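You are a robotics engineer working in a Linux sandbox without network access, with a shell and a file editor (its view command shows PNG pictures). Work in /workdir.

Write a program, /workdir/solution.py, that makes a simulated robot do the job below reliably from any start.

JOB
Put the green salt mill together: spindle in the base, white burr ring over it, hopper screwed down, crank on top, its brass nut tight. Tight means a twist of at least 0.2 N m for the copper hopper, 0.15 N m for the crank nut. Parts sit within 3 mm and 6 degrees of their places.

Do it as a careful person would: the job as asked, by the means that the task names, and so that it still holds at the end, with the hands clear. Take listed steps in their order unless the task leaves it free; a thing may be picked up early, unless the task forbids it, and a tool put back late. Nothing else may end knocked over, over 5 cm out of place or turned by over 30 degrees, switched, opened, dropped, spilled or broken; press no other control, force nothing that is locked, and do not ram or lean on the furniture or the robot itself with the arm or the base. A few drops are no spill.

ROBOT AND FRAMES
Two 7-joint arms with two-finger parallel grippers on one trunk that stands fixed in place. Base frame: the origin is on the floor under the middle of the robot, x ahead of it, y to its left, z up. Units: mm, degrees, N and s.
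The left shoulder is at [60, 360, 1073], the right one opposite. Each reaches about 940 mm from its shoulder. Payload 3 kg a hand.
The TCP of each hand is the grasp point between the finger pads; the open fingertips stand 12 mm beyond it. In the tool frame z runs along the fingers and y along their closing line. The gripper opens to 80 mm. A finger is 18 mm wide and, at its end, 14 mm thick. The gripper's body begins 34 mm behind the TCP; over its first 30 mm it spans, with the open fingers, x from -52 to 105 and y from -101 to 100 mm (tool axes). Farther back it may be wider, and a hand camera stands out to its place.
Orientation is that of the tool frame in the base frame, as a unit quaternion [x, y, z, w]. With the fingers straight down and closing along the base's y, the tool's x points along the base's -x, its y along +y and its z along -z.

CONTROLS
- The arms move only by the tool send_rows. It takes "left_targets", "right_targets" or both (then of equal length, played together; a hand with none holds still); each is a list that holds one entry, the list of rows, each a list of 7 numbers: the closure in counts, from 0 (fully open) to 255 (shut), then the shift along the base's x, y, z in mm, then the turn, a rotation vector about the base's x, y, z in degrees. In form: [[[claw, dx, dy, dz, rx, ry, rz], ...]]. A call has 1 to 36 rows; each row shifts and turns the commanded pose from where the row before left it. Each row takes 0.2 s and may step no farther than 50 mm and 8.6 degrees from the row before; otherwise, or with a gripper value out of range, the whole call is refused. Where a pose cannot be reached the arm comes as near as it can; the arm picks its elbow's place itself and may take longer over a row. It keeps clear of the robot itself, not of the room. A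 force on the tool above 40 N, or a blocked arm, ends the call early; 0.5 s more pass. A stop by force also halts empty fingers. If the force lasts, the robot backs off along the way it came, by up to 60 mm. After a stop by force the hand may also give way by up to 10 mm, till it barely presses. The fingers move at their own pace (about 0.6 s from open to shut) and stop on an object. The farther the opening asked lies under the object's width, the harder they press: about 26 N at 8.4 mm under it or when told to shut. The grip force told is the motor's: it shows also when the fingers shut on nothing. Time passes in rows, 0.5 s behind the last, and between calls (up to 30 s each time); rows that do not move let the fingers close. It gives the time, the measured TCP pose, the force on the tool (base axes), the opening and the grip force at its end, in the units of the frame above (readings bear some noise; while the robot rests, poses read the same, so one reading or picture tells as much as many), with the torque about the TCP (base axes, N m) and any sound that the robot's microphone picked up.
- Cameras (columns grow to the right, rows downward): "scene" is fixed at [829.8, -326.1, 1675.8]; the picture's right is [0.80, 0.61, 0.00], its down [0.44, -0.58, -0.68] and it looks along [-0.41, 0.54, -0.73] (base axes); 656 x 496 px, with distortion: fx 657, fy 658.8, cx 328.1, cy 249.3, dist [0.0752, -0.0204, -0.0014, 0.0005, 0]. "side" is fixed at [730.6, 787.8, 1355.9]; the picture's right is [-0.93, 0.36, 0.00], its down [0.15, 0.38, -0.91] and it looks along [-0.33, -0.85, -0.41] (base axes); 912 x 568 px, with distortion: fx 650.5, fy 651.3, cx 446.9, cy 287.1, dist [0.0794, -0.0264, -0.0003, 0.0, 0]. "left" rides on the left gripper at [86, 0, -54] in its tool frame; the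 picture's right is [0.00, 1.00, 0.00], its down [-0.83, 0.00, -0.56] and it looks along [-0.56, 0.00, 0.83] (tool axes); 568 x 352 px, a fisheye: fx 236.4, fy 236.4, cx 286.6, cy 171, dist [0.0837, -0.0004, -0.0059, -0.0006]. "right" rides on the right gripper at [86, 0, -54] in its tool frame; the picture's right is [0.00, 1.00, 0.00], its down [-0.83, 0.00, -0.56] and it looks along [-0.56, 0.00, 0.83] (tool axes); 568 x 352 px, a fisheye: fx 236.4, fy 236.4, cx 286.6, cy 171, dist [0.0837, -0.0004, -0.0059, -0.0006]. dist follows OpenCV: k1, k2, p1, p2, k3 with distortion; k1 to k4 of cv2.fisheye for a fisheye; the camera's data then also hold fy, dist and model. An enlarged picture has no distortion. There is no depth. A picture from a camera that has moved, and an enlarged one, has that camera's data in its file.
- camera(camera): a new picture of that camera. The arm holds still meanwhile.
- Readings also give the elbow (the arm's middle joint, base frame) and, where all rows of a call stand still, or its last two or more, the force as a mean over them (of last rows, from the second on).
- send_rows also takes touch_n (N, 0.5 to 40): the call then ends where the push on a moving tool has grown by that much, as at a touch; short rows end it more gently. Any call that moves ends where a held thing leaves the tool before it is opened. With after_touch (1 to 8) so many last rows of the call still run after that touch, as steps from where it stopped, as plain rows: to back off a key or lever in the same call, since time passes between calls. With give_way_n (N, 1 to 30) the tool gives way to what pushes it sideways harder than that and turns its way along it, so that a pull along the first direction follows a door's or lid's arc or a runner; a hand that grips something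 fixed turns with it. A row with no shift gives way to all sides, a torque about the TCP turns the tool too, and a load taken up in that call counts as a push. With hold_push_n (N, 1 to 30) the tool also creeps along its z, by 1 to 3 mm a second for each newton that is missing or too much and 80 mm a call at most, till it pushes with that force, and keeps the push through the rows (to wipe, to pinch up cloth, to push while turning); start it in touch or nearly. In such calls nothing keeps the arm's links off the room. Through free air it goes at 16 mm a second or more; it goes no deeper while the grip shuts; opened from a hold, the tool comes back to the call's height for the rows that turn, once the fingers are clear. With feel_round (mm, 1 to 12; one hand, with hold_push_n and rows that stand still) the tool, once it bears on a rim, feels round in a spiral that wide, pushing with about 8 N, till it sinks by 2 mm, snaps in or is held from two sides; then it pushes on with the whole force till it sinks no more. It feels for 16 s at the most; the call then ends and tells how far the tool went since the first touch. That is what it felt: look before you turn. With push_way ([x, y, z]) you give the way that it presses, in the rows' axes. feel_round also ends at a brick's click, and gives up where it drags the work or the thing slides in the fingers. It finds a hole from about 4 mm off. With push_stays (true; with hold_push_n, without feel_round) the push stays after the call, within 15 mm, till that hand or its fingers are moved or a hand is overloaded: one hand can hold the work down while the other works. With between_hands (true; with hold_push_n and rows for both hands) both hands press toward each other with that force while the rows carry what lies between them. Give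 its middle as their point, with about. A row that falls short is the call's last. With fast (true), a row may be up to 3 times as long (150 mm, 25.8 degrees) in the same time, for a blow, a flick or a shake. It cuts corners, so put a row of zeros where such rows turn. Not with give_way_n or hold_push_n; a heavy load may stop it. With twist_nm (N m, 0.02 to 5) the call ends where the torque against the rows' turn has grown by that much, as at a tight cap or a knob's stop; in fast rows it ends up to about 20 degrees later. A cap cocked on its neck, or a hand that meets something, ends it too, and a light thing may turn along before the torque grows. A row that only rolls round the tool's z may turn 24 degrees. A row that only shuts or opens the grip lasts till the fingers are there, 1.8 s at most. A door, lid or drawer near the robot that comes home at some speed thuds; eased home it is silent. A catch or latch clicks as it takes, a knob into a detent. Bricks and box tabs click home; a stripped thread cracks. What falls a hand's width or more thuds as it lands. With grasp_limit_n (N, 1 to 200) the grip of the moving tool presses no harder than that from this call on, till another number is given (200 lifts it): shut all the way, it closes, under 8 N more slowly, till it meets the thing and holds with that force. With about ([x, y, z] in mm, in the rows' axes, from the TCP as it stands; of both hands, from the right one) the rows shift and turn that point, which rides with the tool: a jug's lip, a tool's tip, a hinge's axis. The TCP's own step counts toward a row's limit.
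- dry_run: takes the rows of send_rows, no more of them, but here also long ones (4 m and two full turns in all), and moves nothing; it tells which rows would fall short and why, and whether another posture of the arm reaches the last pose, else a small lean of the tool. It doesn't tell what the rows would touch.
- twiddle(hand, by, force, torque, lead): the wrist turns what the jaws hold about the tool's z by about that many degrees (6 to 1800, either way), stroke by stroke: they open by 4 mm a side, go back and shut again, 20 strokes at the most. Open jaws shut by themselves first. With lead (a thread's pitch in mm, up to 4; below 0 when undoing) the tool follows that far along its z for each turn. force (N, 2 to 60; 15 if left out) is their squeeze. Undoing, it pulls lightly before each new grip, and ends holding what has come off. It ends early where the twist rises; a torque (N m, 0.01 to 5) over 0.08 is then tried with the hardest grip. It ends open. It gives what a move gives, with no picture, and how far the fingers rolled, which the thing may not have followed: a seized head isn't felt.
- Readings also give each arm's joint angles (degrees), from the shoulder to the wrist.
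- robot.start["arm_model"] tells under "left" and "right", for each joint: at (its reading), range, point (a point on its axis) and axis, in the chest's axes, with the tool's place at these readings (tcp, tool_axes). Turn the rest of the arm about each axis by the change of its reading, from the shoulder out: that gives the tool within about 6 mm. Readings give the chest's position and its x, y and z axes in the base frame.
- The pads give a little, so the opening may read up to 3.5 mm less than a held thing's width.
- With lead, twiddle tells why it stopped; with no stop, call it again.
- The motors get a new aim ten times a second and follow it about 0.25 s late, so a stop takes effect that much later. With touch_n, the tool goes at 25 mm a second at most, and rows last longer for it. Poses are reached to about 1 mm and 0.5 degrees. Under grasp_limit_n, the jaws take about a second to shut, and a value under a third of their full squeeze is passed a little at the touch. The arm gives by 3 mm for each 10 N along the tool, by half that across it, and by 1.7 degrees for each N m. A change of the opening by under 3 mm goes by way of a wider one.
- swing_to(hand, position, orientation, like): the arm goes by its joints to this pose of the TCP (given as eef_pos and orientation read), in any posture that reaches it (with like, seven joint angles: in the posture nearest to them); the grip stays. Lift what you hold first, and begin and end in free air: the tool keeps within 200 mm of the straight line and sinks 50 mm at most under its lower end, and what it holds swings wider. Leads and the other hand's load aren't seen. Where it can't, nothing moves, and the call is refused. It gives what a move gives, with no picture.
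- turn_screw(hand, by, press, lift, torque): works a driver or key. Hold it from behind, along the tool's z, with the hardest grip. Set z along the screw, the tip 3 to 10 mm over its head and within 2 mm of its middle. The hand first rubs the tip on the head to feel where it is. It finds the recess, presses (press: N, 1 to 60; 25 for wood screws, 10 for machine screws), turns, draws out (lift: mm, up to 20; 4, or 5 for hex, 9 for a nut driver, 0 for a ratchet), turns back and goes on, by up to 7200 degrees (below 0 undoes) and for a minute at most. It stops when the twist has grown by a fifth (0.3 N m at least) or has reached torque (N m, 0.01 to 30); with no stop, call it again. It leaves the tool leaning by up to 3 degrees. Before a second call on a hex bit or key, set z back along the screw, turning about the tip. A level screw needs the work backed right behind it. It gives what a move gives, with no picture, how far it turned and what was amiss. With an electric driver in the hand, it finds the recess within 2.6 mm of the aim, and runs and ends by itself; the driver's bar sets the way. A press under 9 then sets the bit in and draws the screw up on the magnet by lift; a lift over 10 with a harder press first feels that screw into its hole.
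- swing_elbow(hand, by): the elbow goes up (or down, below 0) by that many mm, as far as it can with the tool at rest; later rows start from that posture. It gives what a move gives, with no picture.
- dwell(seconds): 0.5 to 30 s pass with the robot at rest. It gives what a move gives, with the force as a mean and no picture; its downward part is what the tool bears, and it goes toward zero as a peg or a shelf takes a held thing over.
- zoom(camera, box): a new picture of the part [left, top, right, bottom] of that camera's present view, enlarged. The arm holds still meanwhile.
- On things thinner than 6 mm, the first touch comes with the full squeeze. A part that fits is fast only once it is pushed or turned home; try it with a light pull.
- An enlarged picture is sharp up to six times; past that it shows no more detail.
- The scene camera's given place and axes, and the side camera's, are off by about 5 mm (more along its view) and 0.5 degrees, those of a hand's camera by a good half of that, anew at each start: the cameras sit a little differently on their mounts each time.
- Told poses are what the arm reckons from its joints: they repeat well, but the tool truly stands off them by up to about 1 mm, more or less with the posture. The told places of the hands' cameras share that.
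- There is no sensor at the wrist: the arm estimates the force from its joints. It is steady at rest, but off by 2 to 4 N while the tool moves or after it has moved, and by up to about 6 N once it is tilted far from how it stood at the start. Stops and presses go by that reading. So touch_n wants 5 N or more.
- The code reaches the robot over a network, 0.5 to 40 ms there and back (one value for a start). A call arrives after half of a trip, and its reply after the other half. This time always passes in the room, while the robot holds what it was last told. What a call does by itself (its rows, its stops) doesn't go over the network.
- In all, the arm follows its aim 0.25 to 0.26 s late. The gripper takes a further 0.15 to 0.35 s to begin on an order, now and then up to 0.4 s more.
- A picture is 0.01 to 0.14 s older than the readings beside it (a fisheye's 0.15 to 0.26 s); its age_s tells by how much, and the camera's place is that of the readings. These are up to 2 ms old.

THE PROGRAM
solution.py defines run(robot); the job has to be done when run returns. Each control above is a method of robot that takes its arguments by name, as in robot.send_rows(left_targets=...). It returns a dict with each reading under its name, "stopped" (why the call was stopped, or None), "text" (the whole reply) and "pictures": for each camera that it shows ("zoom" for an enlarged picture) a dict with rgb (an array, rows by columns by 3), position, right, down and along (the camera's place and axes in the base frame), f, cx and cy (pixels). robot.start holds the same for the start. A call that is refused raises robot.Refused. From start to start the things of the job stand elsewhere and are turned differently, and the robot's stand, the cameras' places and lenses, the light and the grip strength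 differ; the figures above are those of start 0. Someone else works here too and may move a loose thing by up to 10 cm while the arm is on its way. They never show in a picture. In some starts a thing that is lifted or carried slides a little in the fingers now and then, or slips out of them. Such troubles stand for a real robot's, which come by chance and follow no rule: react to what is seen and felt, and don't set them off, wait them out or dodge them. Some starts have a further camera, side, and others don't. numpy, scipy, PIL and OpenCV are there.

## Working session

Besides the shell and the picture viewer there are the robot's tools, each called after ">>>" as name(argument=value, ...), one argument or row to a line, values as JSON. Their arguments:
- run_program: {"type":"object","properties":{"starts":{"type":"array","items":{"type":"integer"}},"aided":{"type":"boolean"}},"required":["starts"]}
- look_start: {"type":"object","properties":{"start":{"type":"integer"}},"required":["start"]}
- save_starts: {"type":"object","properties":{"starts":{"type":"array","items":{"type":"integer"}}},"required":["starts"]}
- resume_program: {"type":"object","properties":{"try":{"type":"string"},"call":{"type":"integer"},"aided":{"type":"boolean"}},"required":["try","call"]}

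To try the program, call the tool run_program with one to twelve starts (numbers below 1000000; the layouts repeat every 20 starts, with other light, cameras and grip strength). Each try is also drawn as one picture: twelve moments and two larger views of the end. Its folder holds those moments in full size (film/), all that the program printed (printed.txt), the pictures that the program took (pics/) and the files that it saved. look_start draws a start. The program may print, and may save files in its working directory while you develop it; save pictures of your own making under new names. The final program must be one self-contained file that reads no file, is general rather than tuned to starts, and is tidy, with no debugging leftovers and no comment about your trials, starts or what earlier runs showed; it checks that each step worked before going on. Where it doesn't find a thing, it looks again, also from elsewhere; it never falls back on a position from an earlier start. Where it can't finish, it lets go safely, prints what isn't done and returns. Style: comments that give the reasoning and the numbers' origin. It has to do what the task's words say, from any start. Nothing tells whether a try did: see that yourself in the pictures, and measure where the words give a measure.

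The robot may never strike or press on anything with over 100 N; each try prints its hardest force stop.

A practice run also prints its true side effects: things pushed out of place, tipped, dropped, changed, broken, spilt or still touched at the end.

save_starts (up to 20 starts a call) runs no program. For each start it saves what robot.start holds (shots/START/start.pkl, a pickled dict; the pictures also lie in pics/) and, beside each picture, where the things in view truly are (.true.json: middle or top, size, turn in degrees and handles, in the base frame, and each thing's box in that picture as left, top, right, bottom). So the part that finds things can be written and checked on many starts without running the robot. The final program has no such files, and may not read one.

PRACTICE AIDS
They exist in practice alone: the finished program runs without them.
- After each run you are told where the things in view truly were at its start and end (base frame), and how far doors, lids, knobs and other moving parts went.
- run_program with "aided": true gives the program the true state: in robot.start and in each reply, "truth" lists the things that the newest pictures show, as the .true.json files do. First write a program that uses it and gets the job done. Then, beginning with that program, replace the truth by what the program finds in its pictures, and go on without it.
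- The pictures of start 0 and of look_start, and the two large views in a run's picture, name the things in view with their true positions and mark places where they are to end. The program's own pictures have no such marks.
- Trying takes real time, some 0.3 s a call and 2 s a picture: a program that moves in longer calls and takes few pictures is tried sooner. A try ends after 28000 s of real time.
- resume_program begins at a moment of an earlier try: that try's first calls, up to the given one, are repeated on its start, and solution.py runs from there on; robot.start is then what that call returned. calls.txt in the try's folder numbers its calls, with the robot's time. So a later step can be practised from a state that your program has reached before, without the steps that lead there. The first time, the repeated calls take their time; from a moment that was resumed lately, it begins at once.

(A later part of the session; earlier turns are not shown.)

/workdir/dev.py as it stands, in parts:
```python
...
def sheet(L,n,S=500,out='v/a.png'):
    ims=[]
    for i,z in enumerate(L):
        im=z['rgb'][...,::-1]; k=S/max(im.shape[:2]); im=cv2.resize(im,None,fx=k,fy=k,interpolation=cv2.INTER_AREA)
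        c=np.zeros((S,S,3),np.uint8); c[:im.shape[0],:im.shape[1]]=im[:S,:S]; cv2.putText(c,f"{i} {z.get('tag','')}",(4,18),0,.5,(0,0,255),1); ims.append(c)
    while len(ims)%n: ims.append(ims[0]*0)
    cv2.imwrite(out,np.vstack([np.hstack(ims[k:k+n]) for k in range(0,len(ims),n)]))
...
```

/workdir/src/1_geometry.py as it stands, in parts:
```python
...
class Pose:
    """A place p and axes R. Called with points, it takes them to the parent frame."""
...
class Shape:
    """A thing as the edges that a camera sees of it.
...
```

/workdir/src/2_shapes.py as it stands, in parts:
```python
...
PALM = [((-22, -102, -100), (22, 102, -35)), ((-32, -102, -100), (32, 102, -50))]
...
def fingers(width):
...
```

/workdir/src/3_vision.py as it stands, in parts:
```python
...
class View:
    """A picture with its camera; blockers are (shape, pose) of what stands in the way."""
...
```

```bash
cd /workdir && cat src/4_arm.py devtail.py e13.py fits.py dev.py
```

```text
# ---------------------------------------------------------------------------
# Moving
# ---------------------------------------------------------------------------

DOWN = np.diag([-1.0, 1.0, -1.0])     # fingers down, closing along the base's y
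SHUT = 255


class Trouble(Exception):
    """A step did not go as planned."""


def facing(yaw, tilt=0.0):
    """Fingers down, turned by yaw; with tilt they point ahead, the camera passing under."""
    return turn(EZ * yaw) @ DOWN @ turn(-EY * tilt)


class Arm:
    def __init__(self, robot, name, readings):
        self.robot, self.name, self.readings = robot, name, readings
        self.side = 1 if name == "left" else -1
        self.shoulder = np.array(readings["chest position"]) + robot.start["arm_model"][name]["point"][0]
        self.fisheye = View(robot.start["pictures"][name])
        self.aim = self.pose          # the commanded pose, which rows start from
        self.closure = 0
        self.told_mount = self.mount = self.pose.inverse() @ self.fisheye.camera
        self.calibrated = self.at_rest = False

    @property
    def pose(self):
        return Pose(self.readings[self.name + "_eef_pos"],
                    Rotation.from_quat(self.readings[self.name + "_orientation"]).as_matrix())

    @property
    def width(self):
        return self.readings[self.name + "_width"]

    @property
    def force(self):
        return np.array(self.readings[self.name + "_wrist_force"])

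    @property
    def torque(self):
        return np.array(self.readings[self.name + "_ft_torque"])

    def call(self, control, **arguments):
        reply = getattr(self.robot, control)(**arguments)
        self.readings.update(reply)
        self.at_rest = False
        return reply

    def rest(self, seconds=0.8):
        """A picture is up to 0.26 s older than its pose, so the arm must have settled."""
        if not self.at_rest:
            self.call("dwell", seconds=seconds)
            self.at_rest = True

    def easy_yaw(self, point):
        """The yaw at which the last joint is in the middle of its range (+-164) there."""
        return bearing(np.asarray(point) - self.shoulder) - 45 * self.side

    def yaw_of(self, pose):
        """A pose's turn about its own axis, counted so as not to pass the joint's stop."""
        level = swing(pose.axis, -EZ) @ pose.R
        middle = self.easy_yaw(pose.p)
        return middle + wrap(bearing(-level[:, 0]) - middle)

    def rows_to(self, start, goal, step, turn_step=8.0, eased=False):
        yaws = self.yaw_of(start), self.yaw_of(goal)
        leans = turn_of(swing(-EZ, start.axis)), turn_of(swing(-EZ, goal.axis))
        degrees = np.hypot(yaws[1] - yaws[0], np.linalg.norm(leans[1] - leans[0]))
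        n = int(max(1, np.ceil(np.linalg.norm(goal.p - start.p) / step), np.ceil(degrees / turn_step)))
        # Half steps at both ends ease the hand in and out of the move.
        shares = np.r_[0, (np.arange(n) + 0.5) / n, 1] if eased else np.linspace(0, 1, n + 1)
        axes = [turn(leans[0] + s * (leans[1] - leans[0])) @ facing(yaws[0] + s * (yaws[1] - yaws[0]))
                for s in shares]
        return [[self.closure, *(goal.p - start.p) * (shares[k + 1] - shares[k]),
                 *turn_of(axes[k + 1] @ axes[k].T)] for k in range(len(shares) - 1)]

    def play(self, rows, **options):
        """Send rows; returns why they were stopped, or None."""
        for k in range(0, len(rows), 36):
            part = [[float(v) for v in row] for row in rows[k:k + 36]]
            stopped = self.call("send_rows", **{self.name + "_targets": [part]}, **options)["stopped"]
            for row in part:
                self.aim = Pose(self.aim.p + row[1:4], turn(row[4:]) @ self.aim.R)
            if stopped or "hold_push_n" in options or "give_way_n" in options:
                self.aim = self.pose
            if stopped:
                return stopped
        return None

    def can_reach(self, *goals):
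        rows, start = [], self.aim
        for goal in goals:
            rows, start = rows + self.rows_to(start, goal, 400, 45), goal
        try:
            reply = self.robot.dry_run(**{self.name + "_targets": [np.array(rows).tolist()]})
        except self.robot.Refused:
            return False
        return "fall short" not in reply["text"]

    def still(self, n=1):
        return [[self.closure, 0, 0, 0, 0, 0, 0]] * n

    def move(self, goal, step=35.0, turn_step=8.0, **options):
        return self.play(self.rows_to(self.aim, goal, step, turn_step), **options)

    def go(self, *goals, step=35.0):
        """Move through free air; being stopped or falling short is trouble."""
        rows, start = [], self.aim
        for goal in goals:
            rows, start = rows + self.rows_to(start, goal, step, eased=True), goal
        stopped = self.play(rows + self.still())
        if stopped:
            raise Trouble(f"the {self.name} arm was stopped: {stopped}")
        if np.linalg.norm(self.pose.p - start.p) > 6 or np.linalg.norm(turn_of(self.pose.R @ start.R.T)) > 3:
            self.aim = self.pose
            raise Trouble(f"the {self.name} arm fell short of its goal")

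    def settle_at(self, goal, tolerance=0.4):
        """The joints stick about 0.5 mm off their aim; come again until it is less."""
        for _ in range(4):
            self.rest()
            error = goal.p - self.pose.p
            if np.linalg.norm(error[:2]) < tolerance and abs(error[2]) < 1:
                return
            lean = turn_of(goal.R @ self.pose.R.T)
            if np.linalg.norm(error) > 0.9 or np.linalg.norm(lean) > 0.4:
                self.aim = self.pose
            self.play(self.rows_to(self.aim, goal.shifted(3 * EZ), 5)
                      + self.rows_to(goal.shifted(3 * EZ), goal, 1.5))
        self.rest()

    def open_to(self, width):
        self.closure = int(round(SHUT * (1 - min(width, 80) / 80)))
        self.play(self.still(2))

    def shut(self, force=200):
        self.closure = SHUT
        self.play(self.still(3), grasp_limit_n=force)

    def zoom(self, middle, half):
        """An enlarged picture of the hand's camera, half pixels to each side of middle."""
        self.rest()
        size = np.array(self.fisheye.rgb.shape[1::-1])
        half = float(np.clip(half, 30, size.min() / 2 - 1))
        middle = np.clip(middle, half, size - half)
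        box = [int(round(v)) for v in (*(middle - half), *(middle + half))]
        view = View(self.robot.zoom(camera=self.name, box=box)["pictures"]["zoom"])
        # The camera's axes are told with one more digit than the tool's.
        view.tool = Pose(self.pose.p, view.camera.R @ self.told_mount.R.T)
        view.camera = view.tool @ self.mount
        view.blockers = [(Shape(boxes=PALM + fingers(self.width)), view.tool)]
        return view

    def look(self, point, radius):
        """An enlarged picture of what lies within radius mm of a point."""
        self.rest()
        self.fisheye.camera = self.pose @ self.mount
        return self.zoom(self.fisheye.project(point), radius * self.fisheye.scale(point))

    def calibrate(self):
        """The camera sits some 3 mm off its told place; the pads show by how much."""
        if not self.calibrated:
            self.open_to(80)
            view = self.look(self.pose.p, 62)
            view.blockers = []
            seen, score = fit(pad_edges(self.width), view.tool, [view], shifts(6, 6, 6))
            if score < SURE:
                raise Trouble(f"the {self.name} camera does not make out its own fingers")
            self.mount = self.mount.shifted(-view.tool.inverse()(seen.p))
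            self.calibrated = True



# ======================= dev hooks =======================
import pickle, builtins
LOG=[]
def dev_draw(view,items,tag=''):
    im=(255*(view.rgb/255)**.7).astype(np.uint8)
    for (shape,pose),col in zip(items,[(255,0,0),(0,255,255),(255,0,255),(255,255,0)]*3):
        P,_=view.edges_of(shape,pose)
        for u in view.project(pose(P)): cv2.circle(im,tuple(np.round(u*16).astype(int).tolist()),12,col,-1,cv2.LINE_AA,4)
    cv2.putText(im,tag,(4,im.shape[0]-8),0,.55,(255,0,0),1)
    LOG.append(tag); cv2.imwrite(f'fit_{len(LOG):03d}.jpg',im[...,::-1])
def nm(shape):
    return next((k for k,v in globals().items() if v is shape),'?')
def ps(p): return f"{np.round(p.p,2).tolist()} ax{np.round(np.degrees(np.arcsin(np.clip(p.axis[:2],-1,1))),1).tolist()} yaw{bearing(p.R[:,0]):.1f}"
_fit=fit
def fit(shape,guess,views,*a,**k):
    p,s=_fit(shape,guess,views,*a,**k)
    print(f'  fit#{len(LOG)+1} {nm(shape)} {ps(p)} s={s:.2f} moved {np.round(p.p-guess.p,1).tolist()}')
    dev_draw(views[-1],[(shape,p)],f'{len(LOG)+1} {nm(shape)} {s:.2f}'); return p,s
_call=Arm.call
def call(self,control,**a):
    r=_call(self,control,**a)
    o={k:v for k,v in a.items() if not k.endswith('targets')}
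    extra=[l for l in r['text'].split('\n') if not l.startswith(('left','right','chest','time_s'))]
    if r.get('stopped') or extra or (o and control!='dwell'):
        print(f"  [{r.get('time_s')}] {self.name} {control} {o} -> {self.pose.p.tolist()} yaw {self.yaw_of(self.pose):.1f} w={self.width} gf={self.readings[self.name+'_grip_force']} F={self.force.tolist()} T={self.torque.tolist()} | {' / '.join(extra)[:420]}")
    return r
Arm.call=call
def shot(robot,cam,X,half=60,tag=''):
    v=View(robot.start['pictures'][cam]); u=v.project(np.array(X,float)); H,W=v.rgb.shape[:2]
    r=robot.zoom(camera=cam,box=[int(max(0,u[0]-half)),int(max(0,u[1]-half)),int(min(W,u[0]+half)),int(min(H,u[1]+half))])
    im=r['pictures']['zoom']['rgb']; h,w=im.shape[:2]; z=View(r['pictures']['zoom']); z.rgb=im[:,max(0,(w-h)//2):(w+h)//2]
    dev_draw(z,[],f'{len(LOG)+1} {tag}')
    print('  truth',tag,[(t['name'].split()[-1],t['centre'],t['yaw'],t['tilt']) for t in r.get('truth',[]) if np.hypot(t['centre'][0]-X[0],t['centre'][1]-X[1])<60])
K0=Pose([-.86,.94,.81],turn([.2,-.12,-.17]).T)
def boot(robot):
    """after a resume: rebuild a full robot.start"""
    st=dict(robot.start); print('start keys',[k for k in st if not k.startswith(('left_','right_'))])
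    st.update(robot.dwell(seconds=0.5)); pics={}
    for c in ('left','right','scene','side'):
        try: pics[c]=robot.camera(camera=c)['pictures'][c]
        except robot.Refused: pass
    st['pictures']=pics
    if 'arm_model' not in st: st['arm_model']={'left':{'point':[[60,360,0]]},'right':{'point':[[60,-360,0]]}}
    robot.start=st
    rd=dict(st); A=[Arm(robot,n,rd) for n in('left','right')]
    for a in A:
        a.closure=255 if rd[a.name+'_grip_force']>3 else int(round(255*(1-a.width/80)))
    return A
def run(robot):
    rd=dict(robot.start); L=Arm(robot,'left',rd); Rr=Arm(robot,'right',rd)
    T={t['name']:t for t in robot.start['truth']}
    B=np.array(T['salt mill base']['centre'],float); B[2]=918
    A,O=(L,Rr) if B[1]>0 else (Rr,L)
    O.calibrate(); O.go(Pose([330,O.side*500,1230],DOWN))
    A.go(Pose(B+[-150,0,340],DOWN)); A.calibrate()
    for a in (L,Rr): print(a.name,'mount',np.round(a.mount.p-a.told_mount.p,2),np.round(a.mount.p,2))
    vs=[A.zoom(np.array([A.fisheye.centre[0]+dx,y]),95) for y in (95,205) for dx in(-75,75)]
    v=A.look(B+EZ*30,70); fit(BASE,Pose(B),[v],shifts(6,6,6),step=1.5)
    out=[dict(rgb=v.rgb,position=v.camera.p,right=v.camera.R[:,0],down=v.camera.R[:,1],along=v.camera.R[:,2],f=v.focal[0],cx=v.centre[0],cy=v.centre[1],tool=(v.tool.p,v.tool.R)) for v in vs]
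    pickle.dump(out,open('tiles.pkl','wb'))
import sys,glob,cv2,numpy as np
d=sys.argv[1] if not sys.argv[1].startswith('-') else sorted(glob.glob('runs/*'))[int(sys.argv[1])]
if d.isdigit(): d=glob.glob(f'runs/{int(d):03d}_*')[0]
fs=sorted(glob.glob(d+'/fit_*.jpg')); ids=eval(sys.argv[2]) if len(sys.argv)>2 else range(1,len(fs)+1)
n=int(sys.argv[3]) if len(sys.argv)>3 else 4; S=int(sys.argv[4]) if len(sys.argv)>4 else 400
ims=[]
for i in ids:
    im=cv2.imread(fs[i-1] if i>0 else fs[i]); k=S/max(im.shape[:2]); im=cv2.resize(im,None,fx=k,fy=k,interpolation=cv2.INTER_AREA)
    c=np.zeros((S,S,3),np.uint8); c[:im.shape[0],:im.shape[1]]=im[:S,:S]; ims.append(c)
while len(ims)%n: ims.append(ims[0]*0)
cv2.imwrite('v/a.png',np.vstack([np.hstack(ims[k:k+n]) for k in range(0,len(ims),n)])); print(d,len(fs))
from lib import *
import pickle
K0=Pose([-.86,.94,.81],turn([.2,-.12,-.17]).T)
def V0(z):
    v=View(z); v.camera=v.camera@K0; return v
def draw(view,items,tag='',gamma=.7):
    im=(255*(view.rgb/255)**gamma).astype(np.uint8)
    for (shape,pose),col in zip(items,[(255,0,0),(0,255,255),(255,0,255),(255,255,0),(0,255,0),(0,0,255),(255,128,0)]*3):
        P,_=view.edges_of(shape,pose)
        for u in view.project(pose(P)): cv2.circle(im,tuple(np.round(u*16).astype(int).tolist()),12,col,-1,cv2.LINE_AA,4)
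    return dict(rgb=im,tag=tag)
def sheet(L,n,S=500,out='v/a.png'):
    ims=[]
    for i,z in enumerate(L):
        im=z['rgb'][...,::-1]; k=S/max(im.shape[:2]); im=cv2.resize(im,None,fx=k,fy=k,interpolation=cv2.INTER_AREA)
        c=np.zeros((S,S,3),np.uint8); c[:im.shape[0],:im.shape[1]]=im[:S,:S]; cv2.putText(c,f"{i} {z.get('tag','')}",(4,18),0,.5,(0,0,255),1); ims.append(c)
    while len(ims)%n: ims.append(ims[0]*0)
    cv2.imwrite(out,np.vstack([np.hstack(ims[k:k+n]) for k in range(0,len(ims),n)]))
def tune(make,x0,views,pose_of,ws=(1,.7,.5,.4,.3,.3),sig=1.):
    """fit shape params: make(x)->Shape, pose_of(x,view)->Pose"""
    x=np.array(x0,float)
    for w in ws:
        A=[];B=[]
        for v in views:
            sh=make(x,v); po=pose_of(x,v); P,T=v.edges_of(sh,po); 
            if len(P)<3: continue
            P=po(P); n=v.normals(P,T@po.R.T); u=v.project(P); d,wt=v.nearest_edges(u,n,max(2,round(w*v.scale(P.mean(0)))))
            J=[]
            for e in np.eye(len(x)):
                s2=make(x+.05*e,v); p2=pose_of(x+.05*e,v); s2.bodies=[]; s2.boxes=[]; Q,_=s2.edges(p2,v.camera.p); Q=p2(Q)
                j=np.linalg.norm(P[:,None]-Q[None],axis=2).argmin(1); J.append(((v.project(Q[j])-u)*n).sum(1)/.05)
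            A.append(np.array(J).T*np.sqrt(wt)[:,None]); B.append(d*np.sqrt(wt))
        A=np.vstack(A);B=np.hstack(B); m=np.zeros(len(x))
        for it in range(10):
            W=1/np.sqrt(1+(A@m-B)**2); m=np.linalg.lstsq(np.vstack([A*W[:,None],np.eye(len(x))/sig]),np.r_[B*W,(x0-x)/sig],rcond=None)[0]
        x=x+m
    return x
```

```bash
cd /workdir && for f in e1 e4 e6 e8; do echo "#### $f"; cat $f.py; done; ls runs; ls shots/0 shots/0/pics; cat shots/0/pics/*scene*.true.json | head -c 2500
```

```text
#### e1
K0=Pose([-.86,.94,.81],turn([.2,-.12,-.17]).T)
def run(robot):
    rd=dict(robot.start); L=Arm(robot,'left',rd); Rr=Arm(robot,'right',rd); L.mount=L.mount@K0
    T={t['name'].split()[-1]:np.array([*t['centre'][:2],918.]) for t in robot.start['truth']}
    Rr.go(Pose([450,-420,1200],DOWN))
    out=[]
    for w in (80,50,20,0):
        L.open_to(w); v=L.look(L.pose.p,w/2+22); out.append((v.rgb,v.focal,v.centre,(v.tool.inverse()@v.camera).p,(v.tool.inverse()@v.camera).R,L.width))
    pickle.dump(out,open('pads.pkl','wb'))
    L.open_to(80)
    def at(p,z,yaw=0): return Pose([p[0],p[1],918+z],facing(yaw))
    def see(shape,p,zc,r,z):
        L.go(at(L.aim.p,230),at(p,230),at(p,z)); v=L.look(p+EZ*zc,r); return fit(shape,Pose(p),[v],shifts(4,4,2))[0]
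    base=see(BASE,T['base'],45,60,140)
    sp=see(SPINDLE,T['spindle'],60,50,150)
    L.open_to(36); L.settle_at(at(sp.p,135)); L.move(at(sp.p,90),5); L.shut()
    L.go(at(sp.p,180),step=20)
    def inhand(shape,z,zc,r,yaw=0):
        g=Pose(L.pose.p-EZ*z,turn(EZ*yaw)); v=L.look(g.p+EZ*zc,r); c=L.pose.p
        p,s=fit(shape,g,[v],[Freedom(EX,1,c),Freedom(EY,3,c)]+shifts(2,.6,2)); h=v.tool.inverse()@p; print('in hand',ps(h)); return h
    h=inhand(SPINDLE,90,45,45)
    goal=Pose(base.p+EZ*43)@Pose(R=np.eye(3))@h.inverse()
    L.go(at(base.p,180),goal.shifted(EZ*17)); L.settle_at(goal.shifted(EZ*17))
    shot(robot,'side',base.p+EZ*90,70,'spindle over')
    print(L.move(goal.shifted(-EZ*4),1,touch_n=6)); L.rest(); print('goal',goal.p,L.pose.p,L.force)
    L.open_to(40); L.go(at(base.p,230),step=15)
    shot(robot,'side',base.p+EZ*90,70,'spindle in')
    L.go(at(base.p,200)); v=L.look(base.p+EZ*105,55); v.blockers.append((BASE,base)); c=base.p+EZ*50
    fit(SPINDLE,Pose(base.p+EZ*43),[v],[Freedom(EX,4,c),Freedom(EY,4,c)]+shifts(0,0,3))
    ring=see(RING,T['ring'],11,32,110)
    L.open_to(60); L.settle_at(at(ring.p,45)); L.move(at(ring.p,24),5); L.shut(); L.go(at(ring.p,200),step=20)
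    h=inhand(RING,24,11,32)
    goal=Pose(base.p+EZ*56)@h.inverse()
    L.go(at(base.p,200)); L.settle_at(goal.shifted(EZ*112))
    print(L.move(goal.shifted(EZ*47),4,touch_n=6)); L.rest()
    shot(robot,'side',base.p+EZ*90,70,'ring low')
    L.open_to(56); L.go(at(base.p,230),step=15)
    shot(robot,'side',base.p+EZ*90,70,'ring in')
    L.go(at(base.p,200)); v=L.look(base.p+EZ*70,40); v.blockers+=[(BASE,base),(SPINDLE,Pose(base.p+EZ*43))]
    fit(RING,Pose(base.p+EZ*56),[v],shifts(1,1,8))
    hop=see(HOPPER,T['hopper'],45,48,150)
    L.open_to(80); L.settle_at(at(hop.p,95)); L.move(at(hop.p,64),5); L.shut(); L.go(at(hop.p,250),step=20)
    h=inhand(HOPPER,64,45,48)
    goal=Pose(base.p+EZ*59)@h.inverse()
    L.go(at(base.p,250),goal.shifted(EZ*45),step=15); L.settle_at(goal.shifted(EZ*45))
    shot(robot,'side',base.p+EZ*90,70,'hopper over')
    print(L.move(goal.shifted(EZ*0),1.5,touch_n=6)); L.rest(); print('goal',goal.p,L.pose.p,L.force)
    shot(robot,'side',base.p+EZ*90,70,'hopper on')
#### e4
def run(robot):
    L,Rr=boot(robot); L.mount=L.mount@K0
    T={'base':np.array([527,155,918.]),'crank':np.array([435.3,216,918]),'nut':np.array([603,340,918.])}
    def at(p,z,yaw=0): return Pose([p[0],p[1],918+z],facing(yaw))
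    L.go(L.aim.shifted(EZ*60),step=15); L.open_to(80)
    L.go(at(T['base'],185,-90))
    v=L.look(T['base']+EZ*110,70); hop,_=fit(HOPPER,Pose(T['base']+EZ*59.6),[v],shifts(3,3,2))
    v=L.look(hop.p+EZ*88,16); v.blockers.append((HOPPER,hop))
    g=Pose([*hop.p[:2],918+43]); sp,_=fit(SPINDLE_END,g,[v],[Freedom(EZ,30,g.p)]+shifts(1.5,1.5,.5),step=.25)
    shot(robot,'side',T['base']+EZ*110,70,'hex')
    L.go(at(T['base'],230,-90),at(T['crank'],230,-89),at(T['crank'],110,-89))
    g=Pose(T['crank'],turn(EZ*-89)); v=L.look(g([35,0,10]),60); cr,_=fit(CRANK,g,[v],[Freedom(EZ,5,g.p)]+shifts(3,3,1))
    yaw=bearing(cr.R[:,0]); L.open_to(44); L.settle_at(at(cr.p,35,yaw)); L.move(at(cr.p,14,yaw),4,touch_n=6); L.shut()
    L.go(at(cr.p,200,yaw),step=20)
    g=Pose(L.pose.p-EZ*14,cr.R); c=L.pose.p; v=L.look(g([25,0,10]),40); ax=L.pose.R
    p,s=fit(CRANK,g,[v],[Freedom(ax[:,1],5,c),Freedom(EZ,4,c)]+shifts(2,.6,2,axes=ax),step=.5); h=v.tool.inverse()@p; print('in hand',ps(h))
    hexyaw=bearing(sp.R[:,0]); want=-100+wrap(hexyaw+100,60); print('want',want)
    goal=Pose([*sp.p[:2],918+140.6],turn(EZ*want))@h.inverse()
    L.go(goal.shifted(EZ*45),goal.shifted(EZ*24),step=15); L.settle_at(goal.shifted(EZ*24))
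    shot(robot,'side',T['base']+EZ*140,70,'crank over')
    print(L.move(goal.shifted(-EZ*5),1,touch_n=6)); L.rest(); print('goal',goal.p,L.pose.p,L.force)
    shot(robot,'side',T['base']+EZ*140,70,'crank on')
    L.open_to(44); L.go(L.aim.shifted(EZ*50),step=15)
    g=Pose([*sp.p[:2],918+140.6],turn(EZ*want)); v=L.look(g([25,0,10]),50); cr,_=fit(CRANK,g,[v],[Freedom(EZ,5,g.p)]+shifts(1,1,5),step=.5)
    shot(robot,'side',T['base']+EZ*140,70,'crank left')
    L.go(at(cr.p,230,want),at(T['nut'],230,0),at(T['nut'],90,0))
    v=L.look(T['nut']+EZ*8,22); nut,_=fit(NUT,Pose(T['nut']),[v],shifts(3,3,1))
    L.settle_at(at(nut.p,35)); L.move(at(nut.p,14),4,touch_n=6); L.shut(); L.go(at(nut.p,220),step=20)
    g=Pose(L.pose.p-EZ*14); c=L.pose.p; v=L.look(g([0,0,8]),20); ax=L.pose.R
    p,s=fit(NUT,g,[v],[Freedom(ax[:,1],5,c)]+shifts(2,.6,2,axes=ax),step=.5); h=v.tool.inverse()@p; print('in hand',ps(h))
    goal=Pose([*sp.p[:2],918+150.8])@h.inverse()
    L.go(goal.shifted(EZ*55),goal.shifted(EZ*14),step=15); L.settle_at(goal.shifted(EZ*14))
    shot(robot,'side',T['base']+EZ*140,70,'nut over')
    print(L.move(goal.shifted(-EZ*2),1,touch_n=6)); L.rest(); print('goal',goal.p,L.pose.p,L.force)
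    shot(robot,'side',T['base']+EZ*140,70,'nut on')
#### e6
def run(robot):
    L,Rr=boot(robot); L.mount=L.mount@K0
    B=np.array([526.6,155.5,918]); d=-101
    print(robot.start['arm_model']['right'])
    def fork(r,z=161): return Pose(B+heading(d)*r+EZ*z,facing(d+180,90))
    rows=Rr.rows_to(Rr.aim,fork(170,230),2000,720)
    print(robot.dry_run(right_targets=[[[float(v) for v in r] for r in rows]])['text'])
    Rr.open_to(50)
    Rr.go(fork(170,230)); print(Rr.readings['right_joint angles'],Rr.readings['right_elbow'])
    Rr.go(fork(130)); Rr.go(fork(82),step=12);print(Rr.readings['right_joint angles'],Rr.readings['right_elbow'],Rr.pose.p,Rr.force)
    Rr.open_to(26)
    shot(robot,'side',B+EZ*140,200,'fork'); shot(robot,'scene',B+EZ*140,200,'fork')
    dev_draw(View(robot.camera(camera='right')['pictures']['right']),[],'right')
    for k in range(7):
        r=L.call('twiddle',hand='left',by=360,force=15,torque=0.25,lead=1.0); print(Rr.force)
        shot(robot,'side',B+EZ*140,70,'twiddle')
        if 'stop' in r['text']: break
    dev_draw(View(robot.camera(camera='right')['pictures']['right']),[],'right')
#### e8
def run(robot):
    L,Rr=boot(robot); L.mount=L.mount@K0
    B=np.array([526.6,155.5,918]); d=-101; t=heading(d+90)
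    def fk():
        r=L.call('dwell',seconds=2); return round(float(np.array(r['right_mean force'])@t*0.08),3)
    def tr():
        r=robot.camera(camera='side'); T={t['name'].split()[-1]:t['yaw'] for t in r['truth']}; return T.get('nut'),T.get('spindle'),T.get('crank')
    L.play([[L.closure,0,0,0,0,0,20]]*6)
    print('fork idle',fk(),fk(),L.torque,tr())
    L.shut(); print('shut',fk(),L.torque)
    for k in range(14):
        L.play([[255,0,0,0,0,0,-7.5]]*2); print('roll',15*k+15,fk(),L.torque,L.width,tr())
    L.open_to(36);print('open',fk(),fk(),L.torque,tr())
    L.shut()
    for k in range(14):
        L.play([[255,0,0,0,0,0,7.5]]*2); print('unroll',15*k+15,fk(),L.torque,tr())
    L.open_to(36);print('open',fk(),L.torque)
002_start0
003_start17
004_start0
005_start0
006_start0
007_start0
008_start0
009_start0
010_start0
011_start0
012_start0
013_start0
014_start0
015_start0
016_start0
017_start0
018_start0
019_start0
020_start0
021_start0
022_start0
023_start0
024_start0
024_start1
024_start2
024_start3
024_start4
024_start5
024_start6
024_start7
024_start8
024_start9
shots/0:
pics
start.pkl

shots/0/pics:
000_left.json
000_left.png
000_left.true.json
000_right.json
000_right.png
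000_right.true.json
000_scene.json
000_scene.png
000_scene.true.json
000_side.json
000_side.png
000_side.true.json
{"time_s": 0.0, "things": [{"name": "salt mill base", "centre": [527.0, 154.0, 953.0], "size": [110.0, 110.0, 70.0], "yaw": -92.0, "tilt": 0, "foot_top_z": [918.0, 988.0], "box": [327, 282, 405, 358]}, {"name": "burr spindle", "centre": [494.0, 262.0, 976.0], "size": [30.0, 30.0, 117.0], "yaw": -29.0, "tilt": 0, "foot_top_z": [918.0, 1035.0], "box": [379, 215, 399, 272]}, {"name": "burr ring", "centre": [514.0, 5.0, 929.0], "size": [40.0, 40.0, 22.0], "yaw": 69.0, "tilt": 0, "foot_top_z": [918.0, 940.0], "box": [274, 373, 307, 409]}, {"name": "mill crank", "centre": [436.0, 176.0, 937.0], "size": [101.0, 23.0, 38.0], "yaw": -89.0, "tilt": 0, "foot_top_z": [918.0, 956.0], "box": [300, 261, 347, 308]}, {"name": "copper hopper", "centre": [589.0, 11.0, 955.0], "size": [58.0, 58.0, 74.0], "yaw": 10.0, "tilt": 0, "foot_top_z": [918.0, 992.0], "box": [316, 373, 364, 446]}, {"name": "crank nut", "centre": [603.0, 340.0, 926.0], "size": [24.0, 24.0, 17.0], "yaw": -10.0, "tilt": 0, "foot_top_z": [918.0, 935.0], "box": [469, 262, 486, 279]}, {"name": "spindle block", "centre": [597.0, 275.0, 928.0], "size": [56.0, 56.0, 20.0], "yaw": -90.0, "tilt": 0, "foot_top_z": [918.0, 938.0], "box": [426, 270, 479, 318]}]}
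```

View /workdir/start0/pics/000_scene.png

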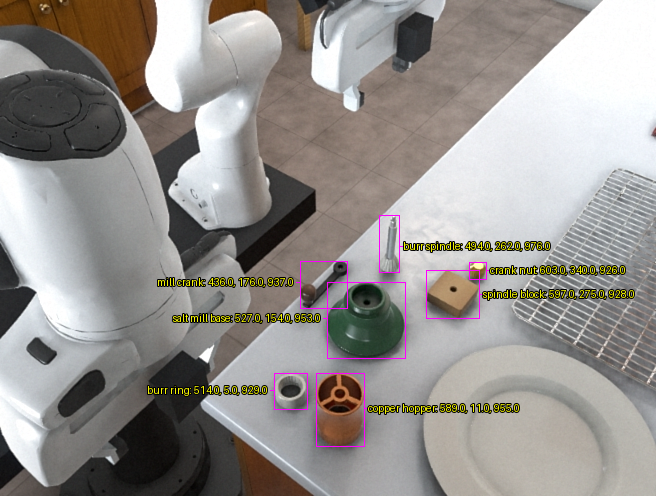

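>>> run_program(
  starts=[10,11,12,13,14,15,16,17,18,19],
  aided=true,
)

```text
start 10: the program ran to its end; ended at 10 s after 13 calls; force stops 0; side effects: none; picture: runs/025_start10/film.png
truly, at the start (base frame, mm): salt mill base middle [581.0, 167.0, 953.0], turned 6.0 degrees; burr spindle middle [490.0, -4.0, 976.0], turned -39.0 degrees; burr ring middle [587.0, 58.0, 929.0], turned 4.0 degrees; mill crank middle [458.0, 172.0, 937.0], turned 138.0 degrees; copper hopper middle [572.0, -14.0, 955.0], turned 97.0 degrees; crank nut middle [498.0, 56.0, 926.0], turned 94.0 degrees; spindle block middle [597.0, 275.0, 928.0], turned -90.0 degrees; dinner plate middle [795.0, 130.0, 930.0], turned -90.0 degrees; kitchen roll middle [995.0, 15.0, 1033.0], turned -90.0 degrees
truly, at the end (base frame, mm): salt mill base middle [581.0, 167.0, 953.0], turned 6.0 degrees; burr spindle middle [490.0, -4.0, 976.0], turned -39.0 degrees; burr ring middle [587.0, 58.0, 929.0], turned 4.0 degrees; mill crank middle [458.0, 172.0, 937.0], turned 138.0 degrees; copper hopper middle [572.0, -14.0, 955.0], turned 97.0 degrees; crank nut middle [498.0, 56.0, 926.0], turned 94.0 degrees; spindle block middle [597.0, 275.0, 928.0], turned -90.0 degrees
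  fit#1 ? [651.06, -184.47, 1203.83] ax[0.0, 0.0] yaw-180.0 s=0.91 moved [-0.3, -2.9, -3.2]
  fit#2 ? [431.2, 165.28, 1257.34] ax[-0.0, -0.0] yaw-180.0 s=0.89 moved [0.4, -1.8, -0.9]
left mount [ 0.4   1.82 -0.86] [ 86.6    2.32 -55.26]
right mount [-0.34  2.87 -3.17] [ 85.66   2.37 -57.17]
  fit#3 BASE [582.41, 166.79, 918.65] ax[0.0, 0.0] yaw0.0 s=0.74 moved [1.4, -0.2, 0.6]

start 11: the program ran to its end; ended at 12 s after 13 calls; force stops 0; side effects: none; picture: runs/025_start11/film.png
truly, at the start (base frame, mm): salt mill base middle [573.0, -7.0, 953.0], turned -159.0 degrees; burr spindle middle [464.0, -78.0, 976.0], turned -77.0 degrees; burr ring middle [457.0, -160.0, 929.0], turned 65.0 degrees; mill crank middle [528.0, 196.0, 937.0], turned 15.0 degrees; copper hopper middle [597.0, -132.0, 955.0], turned 164.0 degrees; crank nut middle [455.0, -8.0, 926.0], turned 20.0 degrees; spindle block middle [597.0, 125.0, 928.0], turned -90.0 degrees; cooling rack middle [805.0, 340.0, 927.0], turned -90.0 degrees; dinner plate middle [795.0, -20.0, 930.0], turned -90.0 degrees
truly, at the end (base frame, mm): salt mill base middle [573.0, -7.0, 953.0], turned -159.0 degrees; burr spindle middle [464.0, -78.0, 976.0], turned -77.0 degrees; burr ring middle [457.0, -160.0, 929.0], turned 65.0 degrees; mill crank middle [528.0, 196.0, 937.0], turned 15.0 degrees; copper hopper middle [597.0, -132.0, 955.0], turned 164.0 degrees; crank nut middle [455.0, -8.0, 926.0], turned 20.0 degrees; spindle block middle [597.0, 125.0, 928.0], turned -90.0 degrees
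  fit#1 ? [614.39, 211.46, 1267.12] ax[-0.0, -0.0] yaw179.9 s=0.87 moved [-1.7, 1.1, 2.7]
  fit#2 ? [419.2, -9.08, 1261.8] ax[-0.0, -0.0] yaw180.0 s=0.85 moved [-4.0, -2.4, 3.6]
left mount [-1.71 -1.05  2.72] [ 83.89  -1.52 -51.48]
right mount [-4.    2.38  3.6 ] [ 83.1    2.28 -50.8 ]
  fit#3 BASE [573.38, -7.12, 917.47] ax[0.0, 0.0] yaw0.0 s=0.75 moved [0.4, -0.1, -0.5]

start 12: the program ran to its end; ended at 12 s after 13 calls; force stops 0; side effects: none; picture: runs/025_start12/film.png
truly, at the start (base frame, mm): salt mill base middle [546.0, 76.0, 953.0], turned -76.0 degrees; burr spindle middle [489.0, 329.0, 976.0], turned 138.0 degrees; burr ring middle [560.0, 344.0, 929.0], turned 144.0 degrees; mill crank middle [460.0, 219.0, 937.0], turned -90.0 degrees; copper hopper middle [430.0, -54.0, 955.0], turned 39.0 degrees; crank nut middle [602.0, -33.0, 926.0], turned -114.0 degrees; spindle block middle [597.0, 225.0, 928.0], turned -90.0 degrees; cooling rack middle [805.0, 440.0, 927.0], turned -90.0 degrees; dinner plate middle [795.0, 80.0, 930.0], turned -90.0 degrees
truly, at the end (base frame, mm): salt mill base middle [546.0, 76.0, 953.0], turned -76.0 degrees; burr spindle middle [489.0, 329.0, 976.0], turned 138.0 degrees; burr ring middle [560.0, 344.0, 929.0], turned 144.0 degrees; mill crank middle [460.0, 219.0, 937.0], turned -90.0 degrees; copper hopper middle [430.0, -54.0, 955.0], turned 39.0 degrees; crank nut middle [602.0, -33.0, 926.0], turned -114.0 degrees; spindle block middle [597.0, 225.0, 928.0], turned -90.0 degrees
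  fit#1 ? [585.53, -163.3, 1192.77] ax[0.0, 0.0] yaw180.0 s=0.86 moved [1.6, 1.6, -4.2]
  fit#2 ? [397.71, 73.34, 1255.86] ax[0.0, -0.0] yaw-180.0 s=0.81 moved [1.6, -3.1, -1.8]
left mount [ 1.61  3.06 -1.84] [ 87.81   3.36 -56.24]
right mount [ 1.63 -1.6  -4.23] [ 87.03  -1.5  -58.43]
  fit#3 BASE [545.98, 76.22, 916.98] ax[0.0, 0.0] yaw0.0 s=0.76 moved [-0.0, 0.2, -1.0]

start 13: the program ran to its end; ended at 10 s after 13 calls; force stops 0; side effects: none; picture: runs/025_start13/film.png
truly, at the start (base frame, mm): salt mill base middle [437.0, 92.0, 953.0], turned -80.0 degrees; burr spindle middle [510.0, -92.0, 976.0], turned 36.0 degrees; burr ring middle [414.0, -13.0, 929.0], turned 103.0 degrees; mill crank middle [383.0, 220.0, 937.0], turned -140.0 degrees; copper hopper middle [482.0, -25.0, 955.0], turned -90.0 degrees; crank nut middle [340.0, 32.0, 926.0], turned -111.0 degrees; spindle block middle [497.0, 225.0, 928.0], turned -90.0 degrees; kitchen roll middle [895.0, -35.0, 1033.0], turned -90.0 degrees; dinner plate middle [695.0, 80.0, 930.0], turned -90.0 degrees
truly, at the end (base frame, mm): salt mill base middle [437.0, 92.0, 953.0], turned -80.0 degrees; burr spindle middle [510.0, -92.0, 976.0], turned 36.0 degrees; burr ring middle [414.0, -13.0, 929.0], turned 103.0 degrees; mill crank middle [383.0, 220.0, 937.0], turned -140.0 degrees; copper hopper middle [482.0, -25.0, 955.0], turned -90.0 degrees; crank nut middle [340.0, 32.0, 926.0], turned -111.0 degrees; spindle block middle [497.0, 225.0, 928.0], turned -90.0 degrees
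  fit#1 ? [562.26, -185.2, 1219.36] ax[-0.0, -0.0] yaw-180.0 s=0.90 moved [-0.5, -1.5, 0.1]
  fit#2 ? [285.41, 93.96, 1257.76] ax[0.0, -0.0] yaw-180.0 s=0.89 moved [-1.9, 2.0, -0.1]
left mount [-1.89 -1.96 -0.14] [ 84.51  -1.56 -54.44]
right mount [-0.54  1.5   0.06] [ 85.26   1.3  -53.84]
  fit#3 BASE [436.94, 93.09, 918.14] ax[0.0, 0.0] yaw0.0 s=0.76 moved [-0.1, 1.1, 0.1]

start 14: the program ran to its end; ended at 10 s after 13 calls; force stops 0; side effects: none; picture: runs/025_start14/film.png
truly, at the start (base frame, mm): salt mill base middle [571.0, -22.0, 953.0], turned -124.0 degrees; burr spindle middle [751.0, 87.0, 976.0], turned 106.0 degrees; burr ring middle [385.0, -38.0, 929.0], turned -1.0 degrees; mill crank middle [642.0, 159.0, 937.0], turned -12.0 degrees; copper hopper middle [556.0, 119.0, 955.0], turned 49.0 degrees; crank nut middle [460.0, 6.0, 926.0], turned -86.0 degrees; spindle block middle [687.0, 55.0, 928.0], turned -135.0 degrees; dinner plate middle [725.0, -187.0, 930.0], turned -135.0 degrees; kitchen roll middle [785.0, -410.0, 1033.0], turned -135.0 degrees
truly, at the end (base frame, mm): salt mill base middle [571.0, -22.0, 953.0], turned -124.0 degrees; burr spindle middle [751.0, 87.0, 976.0], turned 106.0 degrees; burr ring middle [385.0, -38.0, 929.0], turned -1.0 degrees; mill crank middle [642.0, 159.0, 937.0], turned -12.0 degrees; copper hopper middle [556.0, 119.0, 955.0], turned 49.0 degrees; crank nut middle [460.0, 6.0, 926.0], turned -86.0 degrees; spindle block middle [687.0, 55.0, 928.0], turned -135.0 degrees
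  fit#1 ? [480.34, 177.84, 1175.25] ax[-0.1, -0.0] yaw180.0 s=0.94 moved [-2.4, 0.1, 1.4]
  fit#2 ? [420.09, -21.04, 1256.95] ax[-0.1, -0.0] yaw179.9 s=0.95 moved [-0.9, 0.9, -0.9]
left mount [-2.36 -0.14  1.35] [ 83.34   0.16 -52.78]
right mount [-0.91 -0.86 -0.95] [ 85.7   -1.24 -55.08]
  fit#3 BASE [571.02, -22.62, 914.9] ax[0.0, 0.0] yaw0.0 s=0.79 moved [0.0, -0.6, -3.1]

start 15: the program ran to its end; ended at 11 s after 13 calls; force stops 0; side effects: none; picture: runs/025_start15/film.png
truly, at the start (base frame, mm): salt mill base middle [500.0, -11.0, 953.0], turned 0.0 degrees; burr spindle middle [606.0, 197.0, 976.0], turned -36.0 degrees; burr ring middle [616.0, -17.0, 929.0], turned -101.0 degrees; mill crank middle [499.0, 123.0, 937.0], turned -165.0 degrees; copper hopper middle [582.0, -132.0, 955.0], turned -5.0 degrees; crank nut middle [478.0, -193.0, 926.0], turned 100.0 degrees; spindle block middle [597.0, 125.0, 928.0], turned -90.0 degrees
truly, at the end (base frame, mm): salt mill base middle [500.0, -11.0, 953.0], turned 0.0 degrees; burr spindle middle [606.0, 197.0, 976.0], turned -36.0 degrees; burr ring middle [616.0, -17.0, 929.0], turned -101.0 degrees; mill crank middle [499.0, 123.0, 937.0], turned -165.0 degrees; copper hopper middle [582.0, -132.0, 955.0], turned -5.0 degrees; crank nut middle [478.0, -193.0, 926.0], turned 100.0 degrees; spindle block middle [597.0, 125.0, 928.0], turned -90.0 degrees
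  fit#1 ? [535.31, 182.32, 1272.8] ax[0.0, -0.0] yaw-180.0 s=0.88 moved [5.1, 1.9, -3.5]
  fit#2 ? [343.88, -12.93, 1258.79] ax[0.0, -0.0] yaw180.0 s=0.82 moved [-5.5, -1.4, 1.6]
left mount [ 5.11 -1.92 -3.5 ] [ 90.91  -1.92 -57.9 ]
right mount [-5.52  1.44  1.59] [ 81.18   1.04 -52.81]
  fit#3 BASE [500.05, -11.33, 916.79] ax[0.0, 0.0] yaw0.0 s=0.81 moved [0.1, -0.3, -1.2]

start 16: the program ran to its end; ended at 10 s after 13 calls; force stops 0; side effects: none; picture: runs/025_start16/film.png
truly, at the start (base frame, mm): salt mill base middle [517.0, 103.0, 953.0], turned -93.0 degrees; burr spindle middle [396.0, 106.0, 976.0], turned -178.0 degrees; burr ring middle [539.0, -27.0, 929.0], turned 146.0 degrees; mill crank middle [388.0, 237.0, 937.0], turned 75.0 degrees; copper hopper middle [458.0, -9.0, 955.0], turned 175.0 degrees; crank nut middle [478.0, 236.0, 926.0], turned -178.0 degrees; spindle block middle [547.0, 225.0, 928.0], turned -90.0 degrees; dinner plate middle [745.0, 80.0, 930.0], turned -90.0 degrees
truly, at the end (base frame, mm): salt mill base middle [517.0, 103.0, 953.0], turned -93.0 degrees; burr spindle middle [396.0, 106.0, 976.0], turned -178.0 degrees; burr ring middle [539.0, -27.0, 929.0], turned 146.0 degrees; mill crank middle [388.0, 237.0, 937.0], turned 75.0 degrees; copper hopper middle [458.0, -9.0, 955.0], turned 175.0 degrees; crank nut middle [478.0, 236.0, 926.0], turned -178.0 degrees; spindle block middle [547.0, 225.0, 928.0], turned -90.0 degrees
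  fit#1 ? [528.45, -187.93, 1261.91] ax[0.0, 0.0] yaw179.9 s=0.83 moved [2.2, -2.1, 1.8]
  fit#2 ? [366.05, 103.65, 1259.26] ax[0.0, -0.0] yaw180.0 s=0.83 moved [-0.6, 1.1, 1.5]
left mount [-0.65 -1.05  1.46] [ 85.35  -0.95 -52.74]
right mount [2.16 2.13 1.81] [ 88.86   1.35 -52.29]
  fit#3 BASE [517.14, 102.27, 918.66] ax[0.0, 0.0] yaw0.0 s=0.65 moved [0.1, -0.7, 0.7]

start 17: the program ran to its end; ended at 11 s after 13 calls; force stops 0; side effects: none; picture: runs/025_start17/film.png
truly, at the start (base frame, mm): salt mill base middle [507.0, 100.0, 953.0], turned -90.0 degrees; burr spindle middle [445.0, 160.0, 928.0], turned -70.0 degrees; burr ring middle [437.0, 5.0, 929.0], turned 86.0 degrees; mill crank middle [443.0, 291.0, 937.0], turned 126.0 degrees; copper hopper middle [549.0, -33.0, 955.0], turned -34.0 degrees; crank nut middle [416.0, 125.0, 926.0], turned 70.0 degrees; spindle block middle [549.0, 226.0, 928.0], turned -89.0 degrees; cooling rack middle [755.0, 440.0, 927.0], turned -90.0 degrees; dinner plate middle [745.0, 80.0, 930.0], turned -90.0 degrees; kitchen roll middle [945.0, -35.0, 1033.0], turned -90.0 degrees
truly, at the end (base frame, mm): salt mill base middle [507.0, 100.0, 953.0], turned -90.0 degrees; burr spindle middle [445.0, 160.0, 928.0], turned -70.0 degrees; burr ring middle [437.0, 5.0, 929.0], turned 86.0 degrees; mill crank middle [443.0, 291.0, 937.0], turned 126.0 degrees; copper hopper middle [549.0, -33.0, 955.0], turned -34.0 degrees; crank nut middle [416.0, 125.0, 926.0], turned 70.0 degrees; spindle block middle [549.0, 226.0, 928.0], turned -89.0 degrees
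  fit#1 ? [560.97, -159.13, 1188.57] ax[-0.0, -0.0] yaw-180.0 s=0.83 moved [-0.3, -3.1, 2.5]
  fit#2 ? [358.44, 97.54, 1259.25] ax[-0.0, 0.0] yaw-180.0 s=0.88 moved [1.3, -2.0, 0.7]
left mount [1.34 1.96 0.75] [ 87.94   1.66 -53.65]
right mount [-0.33  3.13  2.47] [ 85.87   3.83 -51.73]
  fit#3 BASE [506.41, 100.39, 917.1] ax[0.0, 0.0] yaw0.0 s=0.72 moved [-0.6, 0.4, -0.9]

start 18: the program ran to its end; ended at 10 s after 13 calls; force stops 0; side effects: none; picture: runs/025_start18/film.png
truly, at the start (base frame, mm): salt mill base middle [465.0, 92.0, 953.0], turned 114.0 degrees; burr spindle middle [603.0, 93.0, 976.0], turned -106.0 degrees; burr ring middle [479.0, -47.0, 929.0], turned -78.0 degrees; mill crank middle [542.0, 304.0, 937.0], turned -156.0 degrees; copper hopper middle [600.0, -65.0, 955.0], turned -156.0 degrees; crank nut middle [513.0, -109.0, 926.0], turned 85.0 degrees; spindle block middle [597.0, 175.0, 928.0], turned -90.0 degrees
truly, at the end (base frame, mm): salt mill base middle [465.0, 92.0, 953.0], turned 114.0 degrees; burr spindle middle [603.0, 93.0, 976.0], turned -106.0 degrees; burr ring middle [479.0, -47.0, 929.0], turned -78.0 degrees; mill crank middle [542.0, 304.0, 937.0], turned -156.0 degrees; copper hopper middle [600.0, -65.0, 955.0], turned -156.0 degrees; crank nut middle [513.0, -109.0, 926.0], turned 85.0 degrees; spindle block middle [597.0, 175.0, 928.0], turned -90.0 degrees
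  fit#1 ? [535.33, -221.09, 1242.86] ax[0.0, 0.0] yaw-180.0 s=0.79 moved [1.5, -1.4, -3.4]
  fit#2 ? [316.09, 90.56, 1260.94] ax[0.0, 0.0] yaw-180.0 s=0.85 moved [1.2, -1.2, 2.7]
left mount [1.19 1.24 2.74] [ 87.39   1.44 -51.76]
right mount [ 1.53  1.39 -3.44] [ 87.13   1.09 -57.54]
  fit#3 BASE [465.02, 90.68, 916.86] ax[0.0, 0.0] yaw0.0 s=0.78 moved [0.0, -1.3, -1.1]

start 19: the program ran to its end; ended at 10 s after 13 calls; force stops 0; side effects: none; picture: runs/025_start19/film.png
truly, at the start (base frame, mm): salt mill base middle [512.0, -9.0, 953.0], turned -96.0 degrees; burr spindle middle [471.0, 118.0, 976.0], turned -21.0 degrees; burr ring middle [390.0, 27.0, 929.0], turned -161.0 degrees; mill crank middle [414.0, 121.0, 937.0], turned 81.0 degrees; copper hopper middle [533.0, -152.0, 955.0], turned -96.0 degrees; crank nut middle [414.0, -101.0, 926.0], turned 34.0 degrees; spindle block middle [547.0, 125.0, 928.0], turned -90.0 degrees; cooling rack middle [755.0, 340.0, 927.0], turned -90.0 degrees; dinner plate middle [745.0, -20.0, 930.0], turned -90.0 degrees
truly, at the end (base frame, mm): salt mill base middle [512.0, -9.0, 953.0], turned -96.0 degrees; burr spindle middle [471.0, 118.0, 976.0], turned -21.0 degrees; burr ring middle [390.0, 27.0, 929.0], turned -161.0 degrees; mill crank middle [414.0, 121.0, 937.0], turned 81.0 degrees; copper hopper middle [533.0, -152.0, 955.0], turned -96.0 degrees; crank nut middle [414.0, -101.0, 926.0], turned 34.0 degrees; spindle block middle [547.0, 125.0, 928.0], turned -90.0 degrees
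  fit#1 ? [514.56, 211.81, 1213.39] ax[0.0, -0.0] yaw-180.0 s=0.90 moved [-0.4, -2.4, -0.7]
  fit#2 ? [360.43, -7.61, 1262.27] ax[0.0, 0.0] yaw-180.0 s=0.85 moved [-1.3, 1.2, 4.1]
left mount [-0.44  2.39 -0.71] [ 86.06   2.39 -54.81]
right mount [-1.27 -1.2   4.07] [ 84.23  -1.   -50.23]
  fit#3 BASE [511.64, -9.16, 917.78] ax[0.0, 0.0] yaw0.0 s=0.83 moved [-0.4, -0.2, -0.2]
```

```bash
cd /workdir && cat > tl.py <<'EOF'
from dev import *
import json,glob
def tiles(k):
    d=f'runs/024_start{k}' if k<10 else f'runs/025_start{k}'
    out=[]
    for z in pickle.load(open(d+'/tiles.pkl','rb')):
        v=View(z); v.tool=Pose(*z['tool']); v.blockers=[(Shape(boxes=PALM+fingers(80)),v.tool)]; out.append(v)
    return out
def start(k): return pickle.load(open(f'shots/{k}/start.pkl','rb'))
def truth(k):
    T={}
    for f in glob.glob(f'shots/{k}/pics/*.true.json'):
        for t in json.load(open(f))['things']: T[t['name']]=t
    return T
NAME={'base':'salt mill base','spindle':'burr spindle','burr ring':'burr ring','hopper':'copper hopper','crank':'mill crank','nut':'crank nut'}
if __name__=='__main__':
    L=[]
    for k in (12,17,14): L+=[dict(rgb=v.rgb,tag=str(k)) for v in tiles(k)]
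    sheet(L,4,420)
EOF
python3 tl.py
```

```text
(no output)
```

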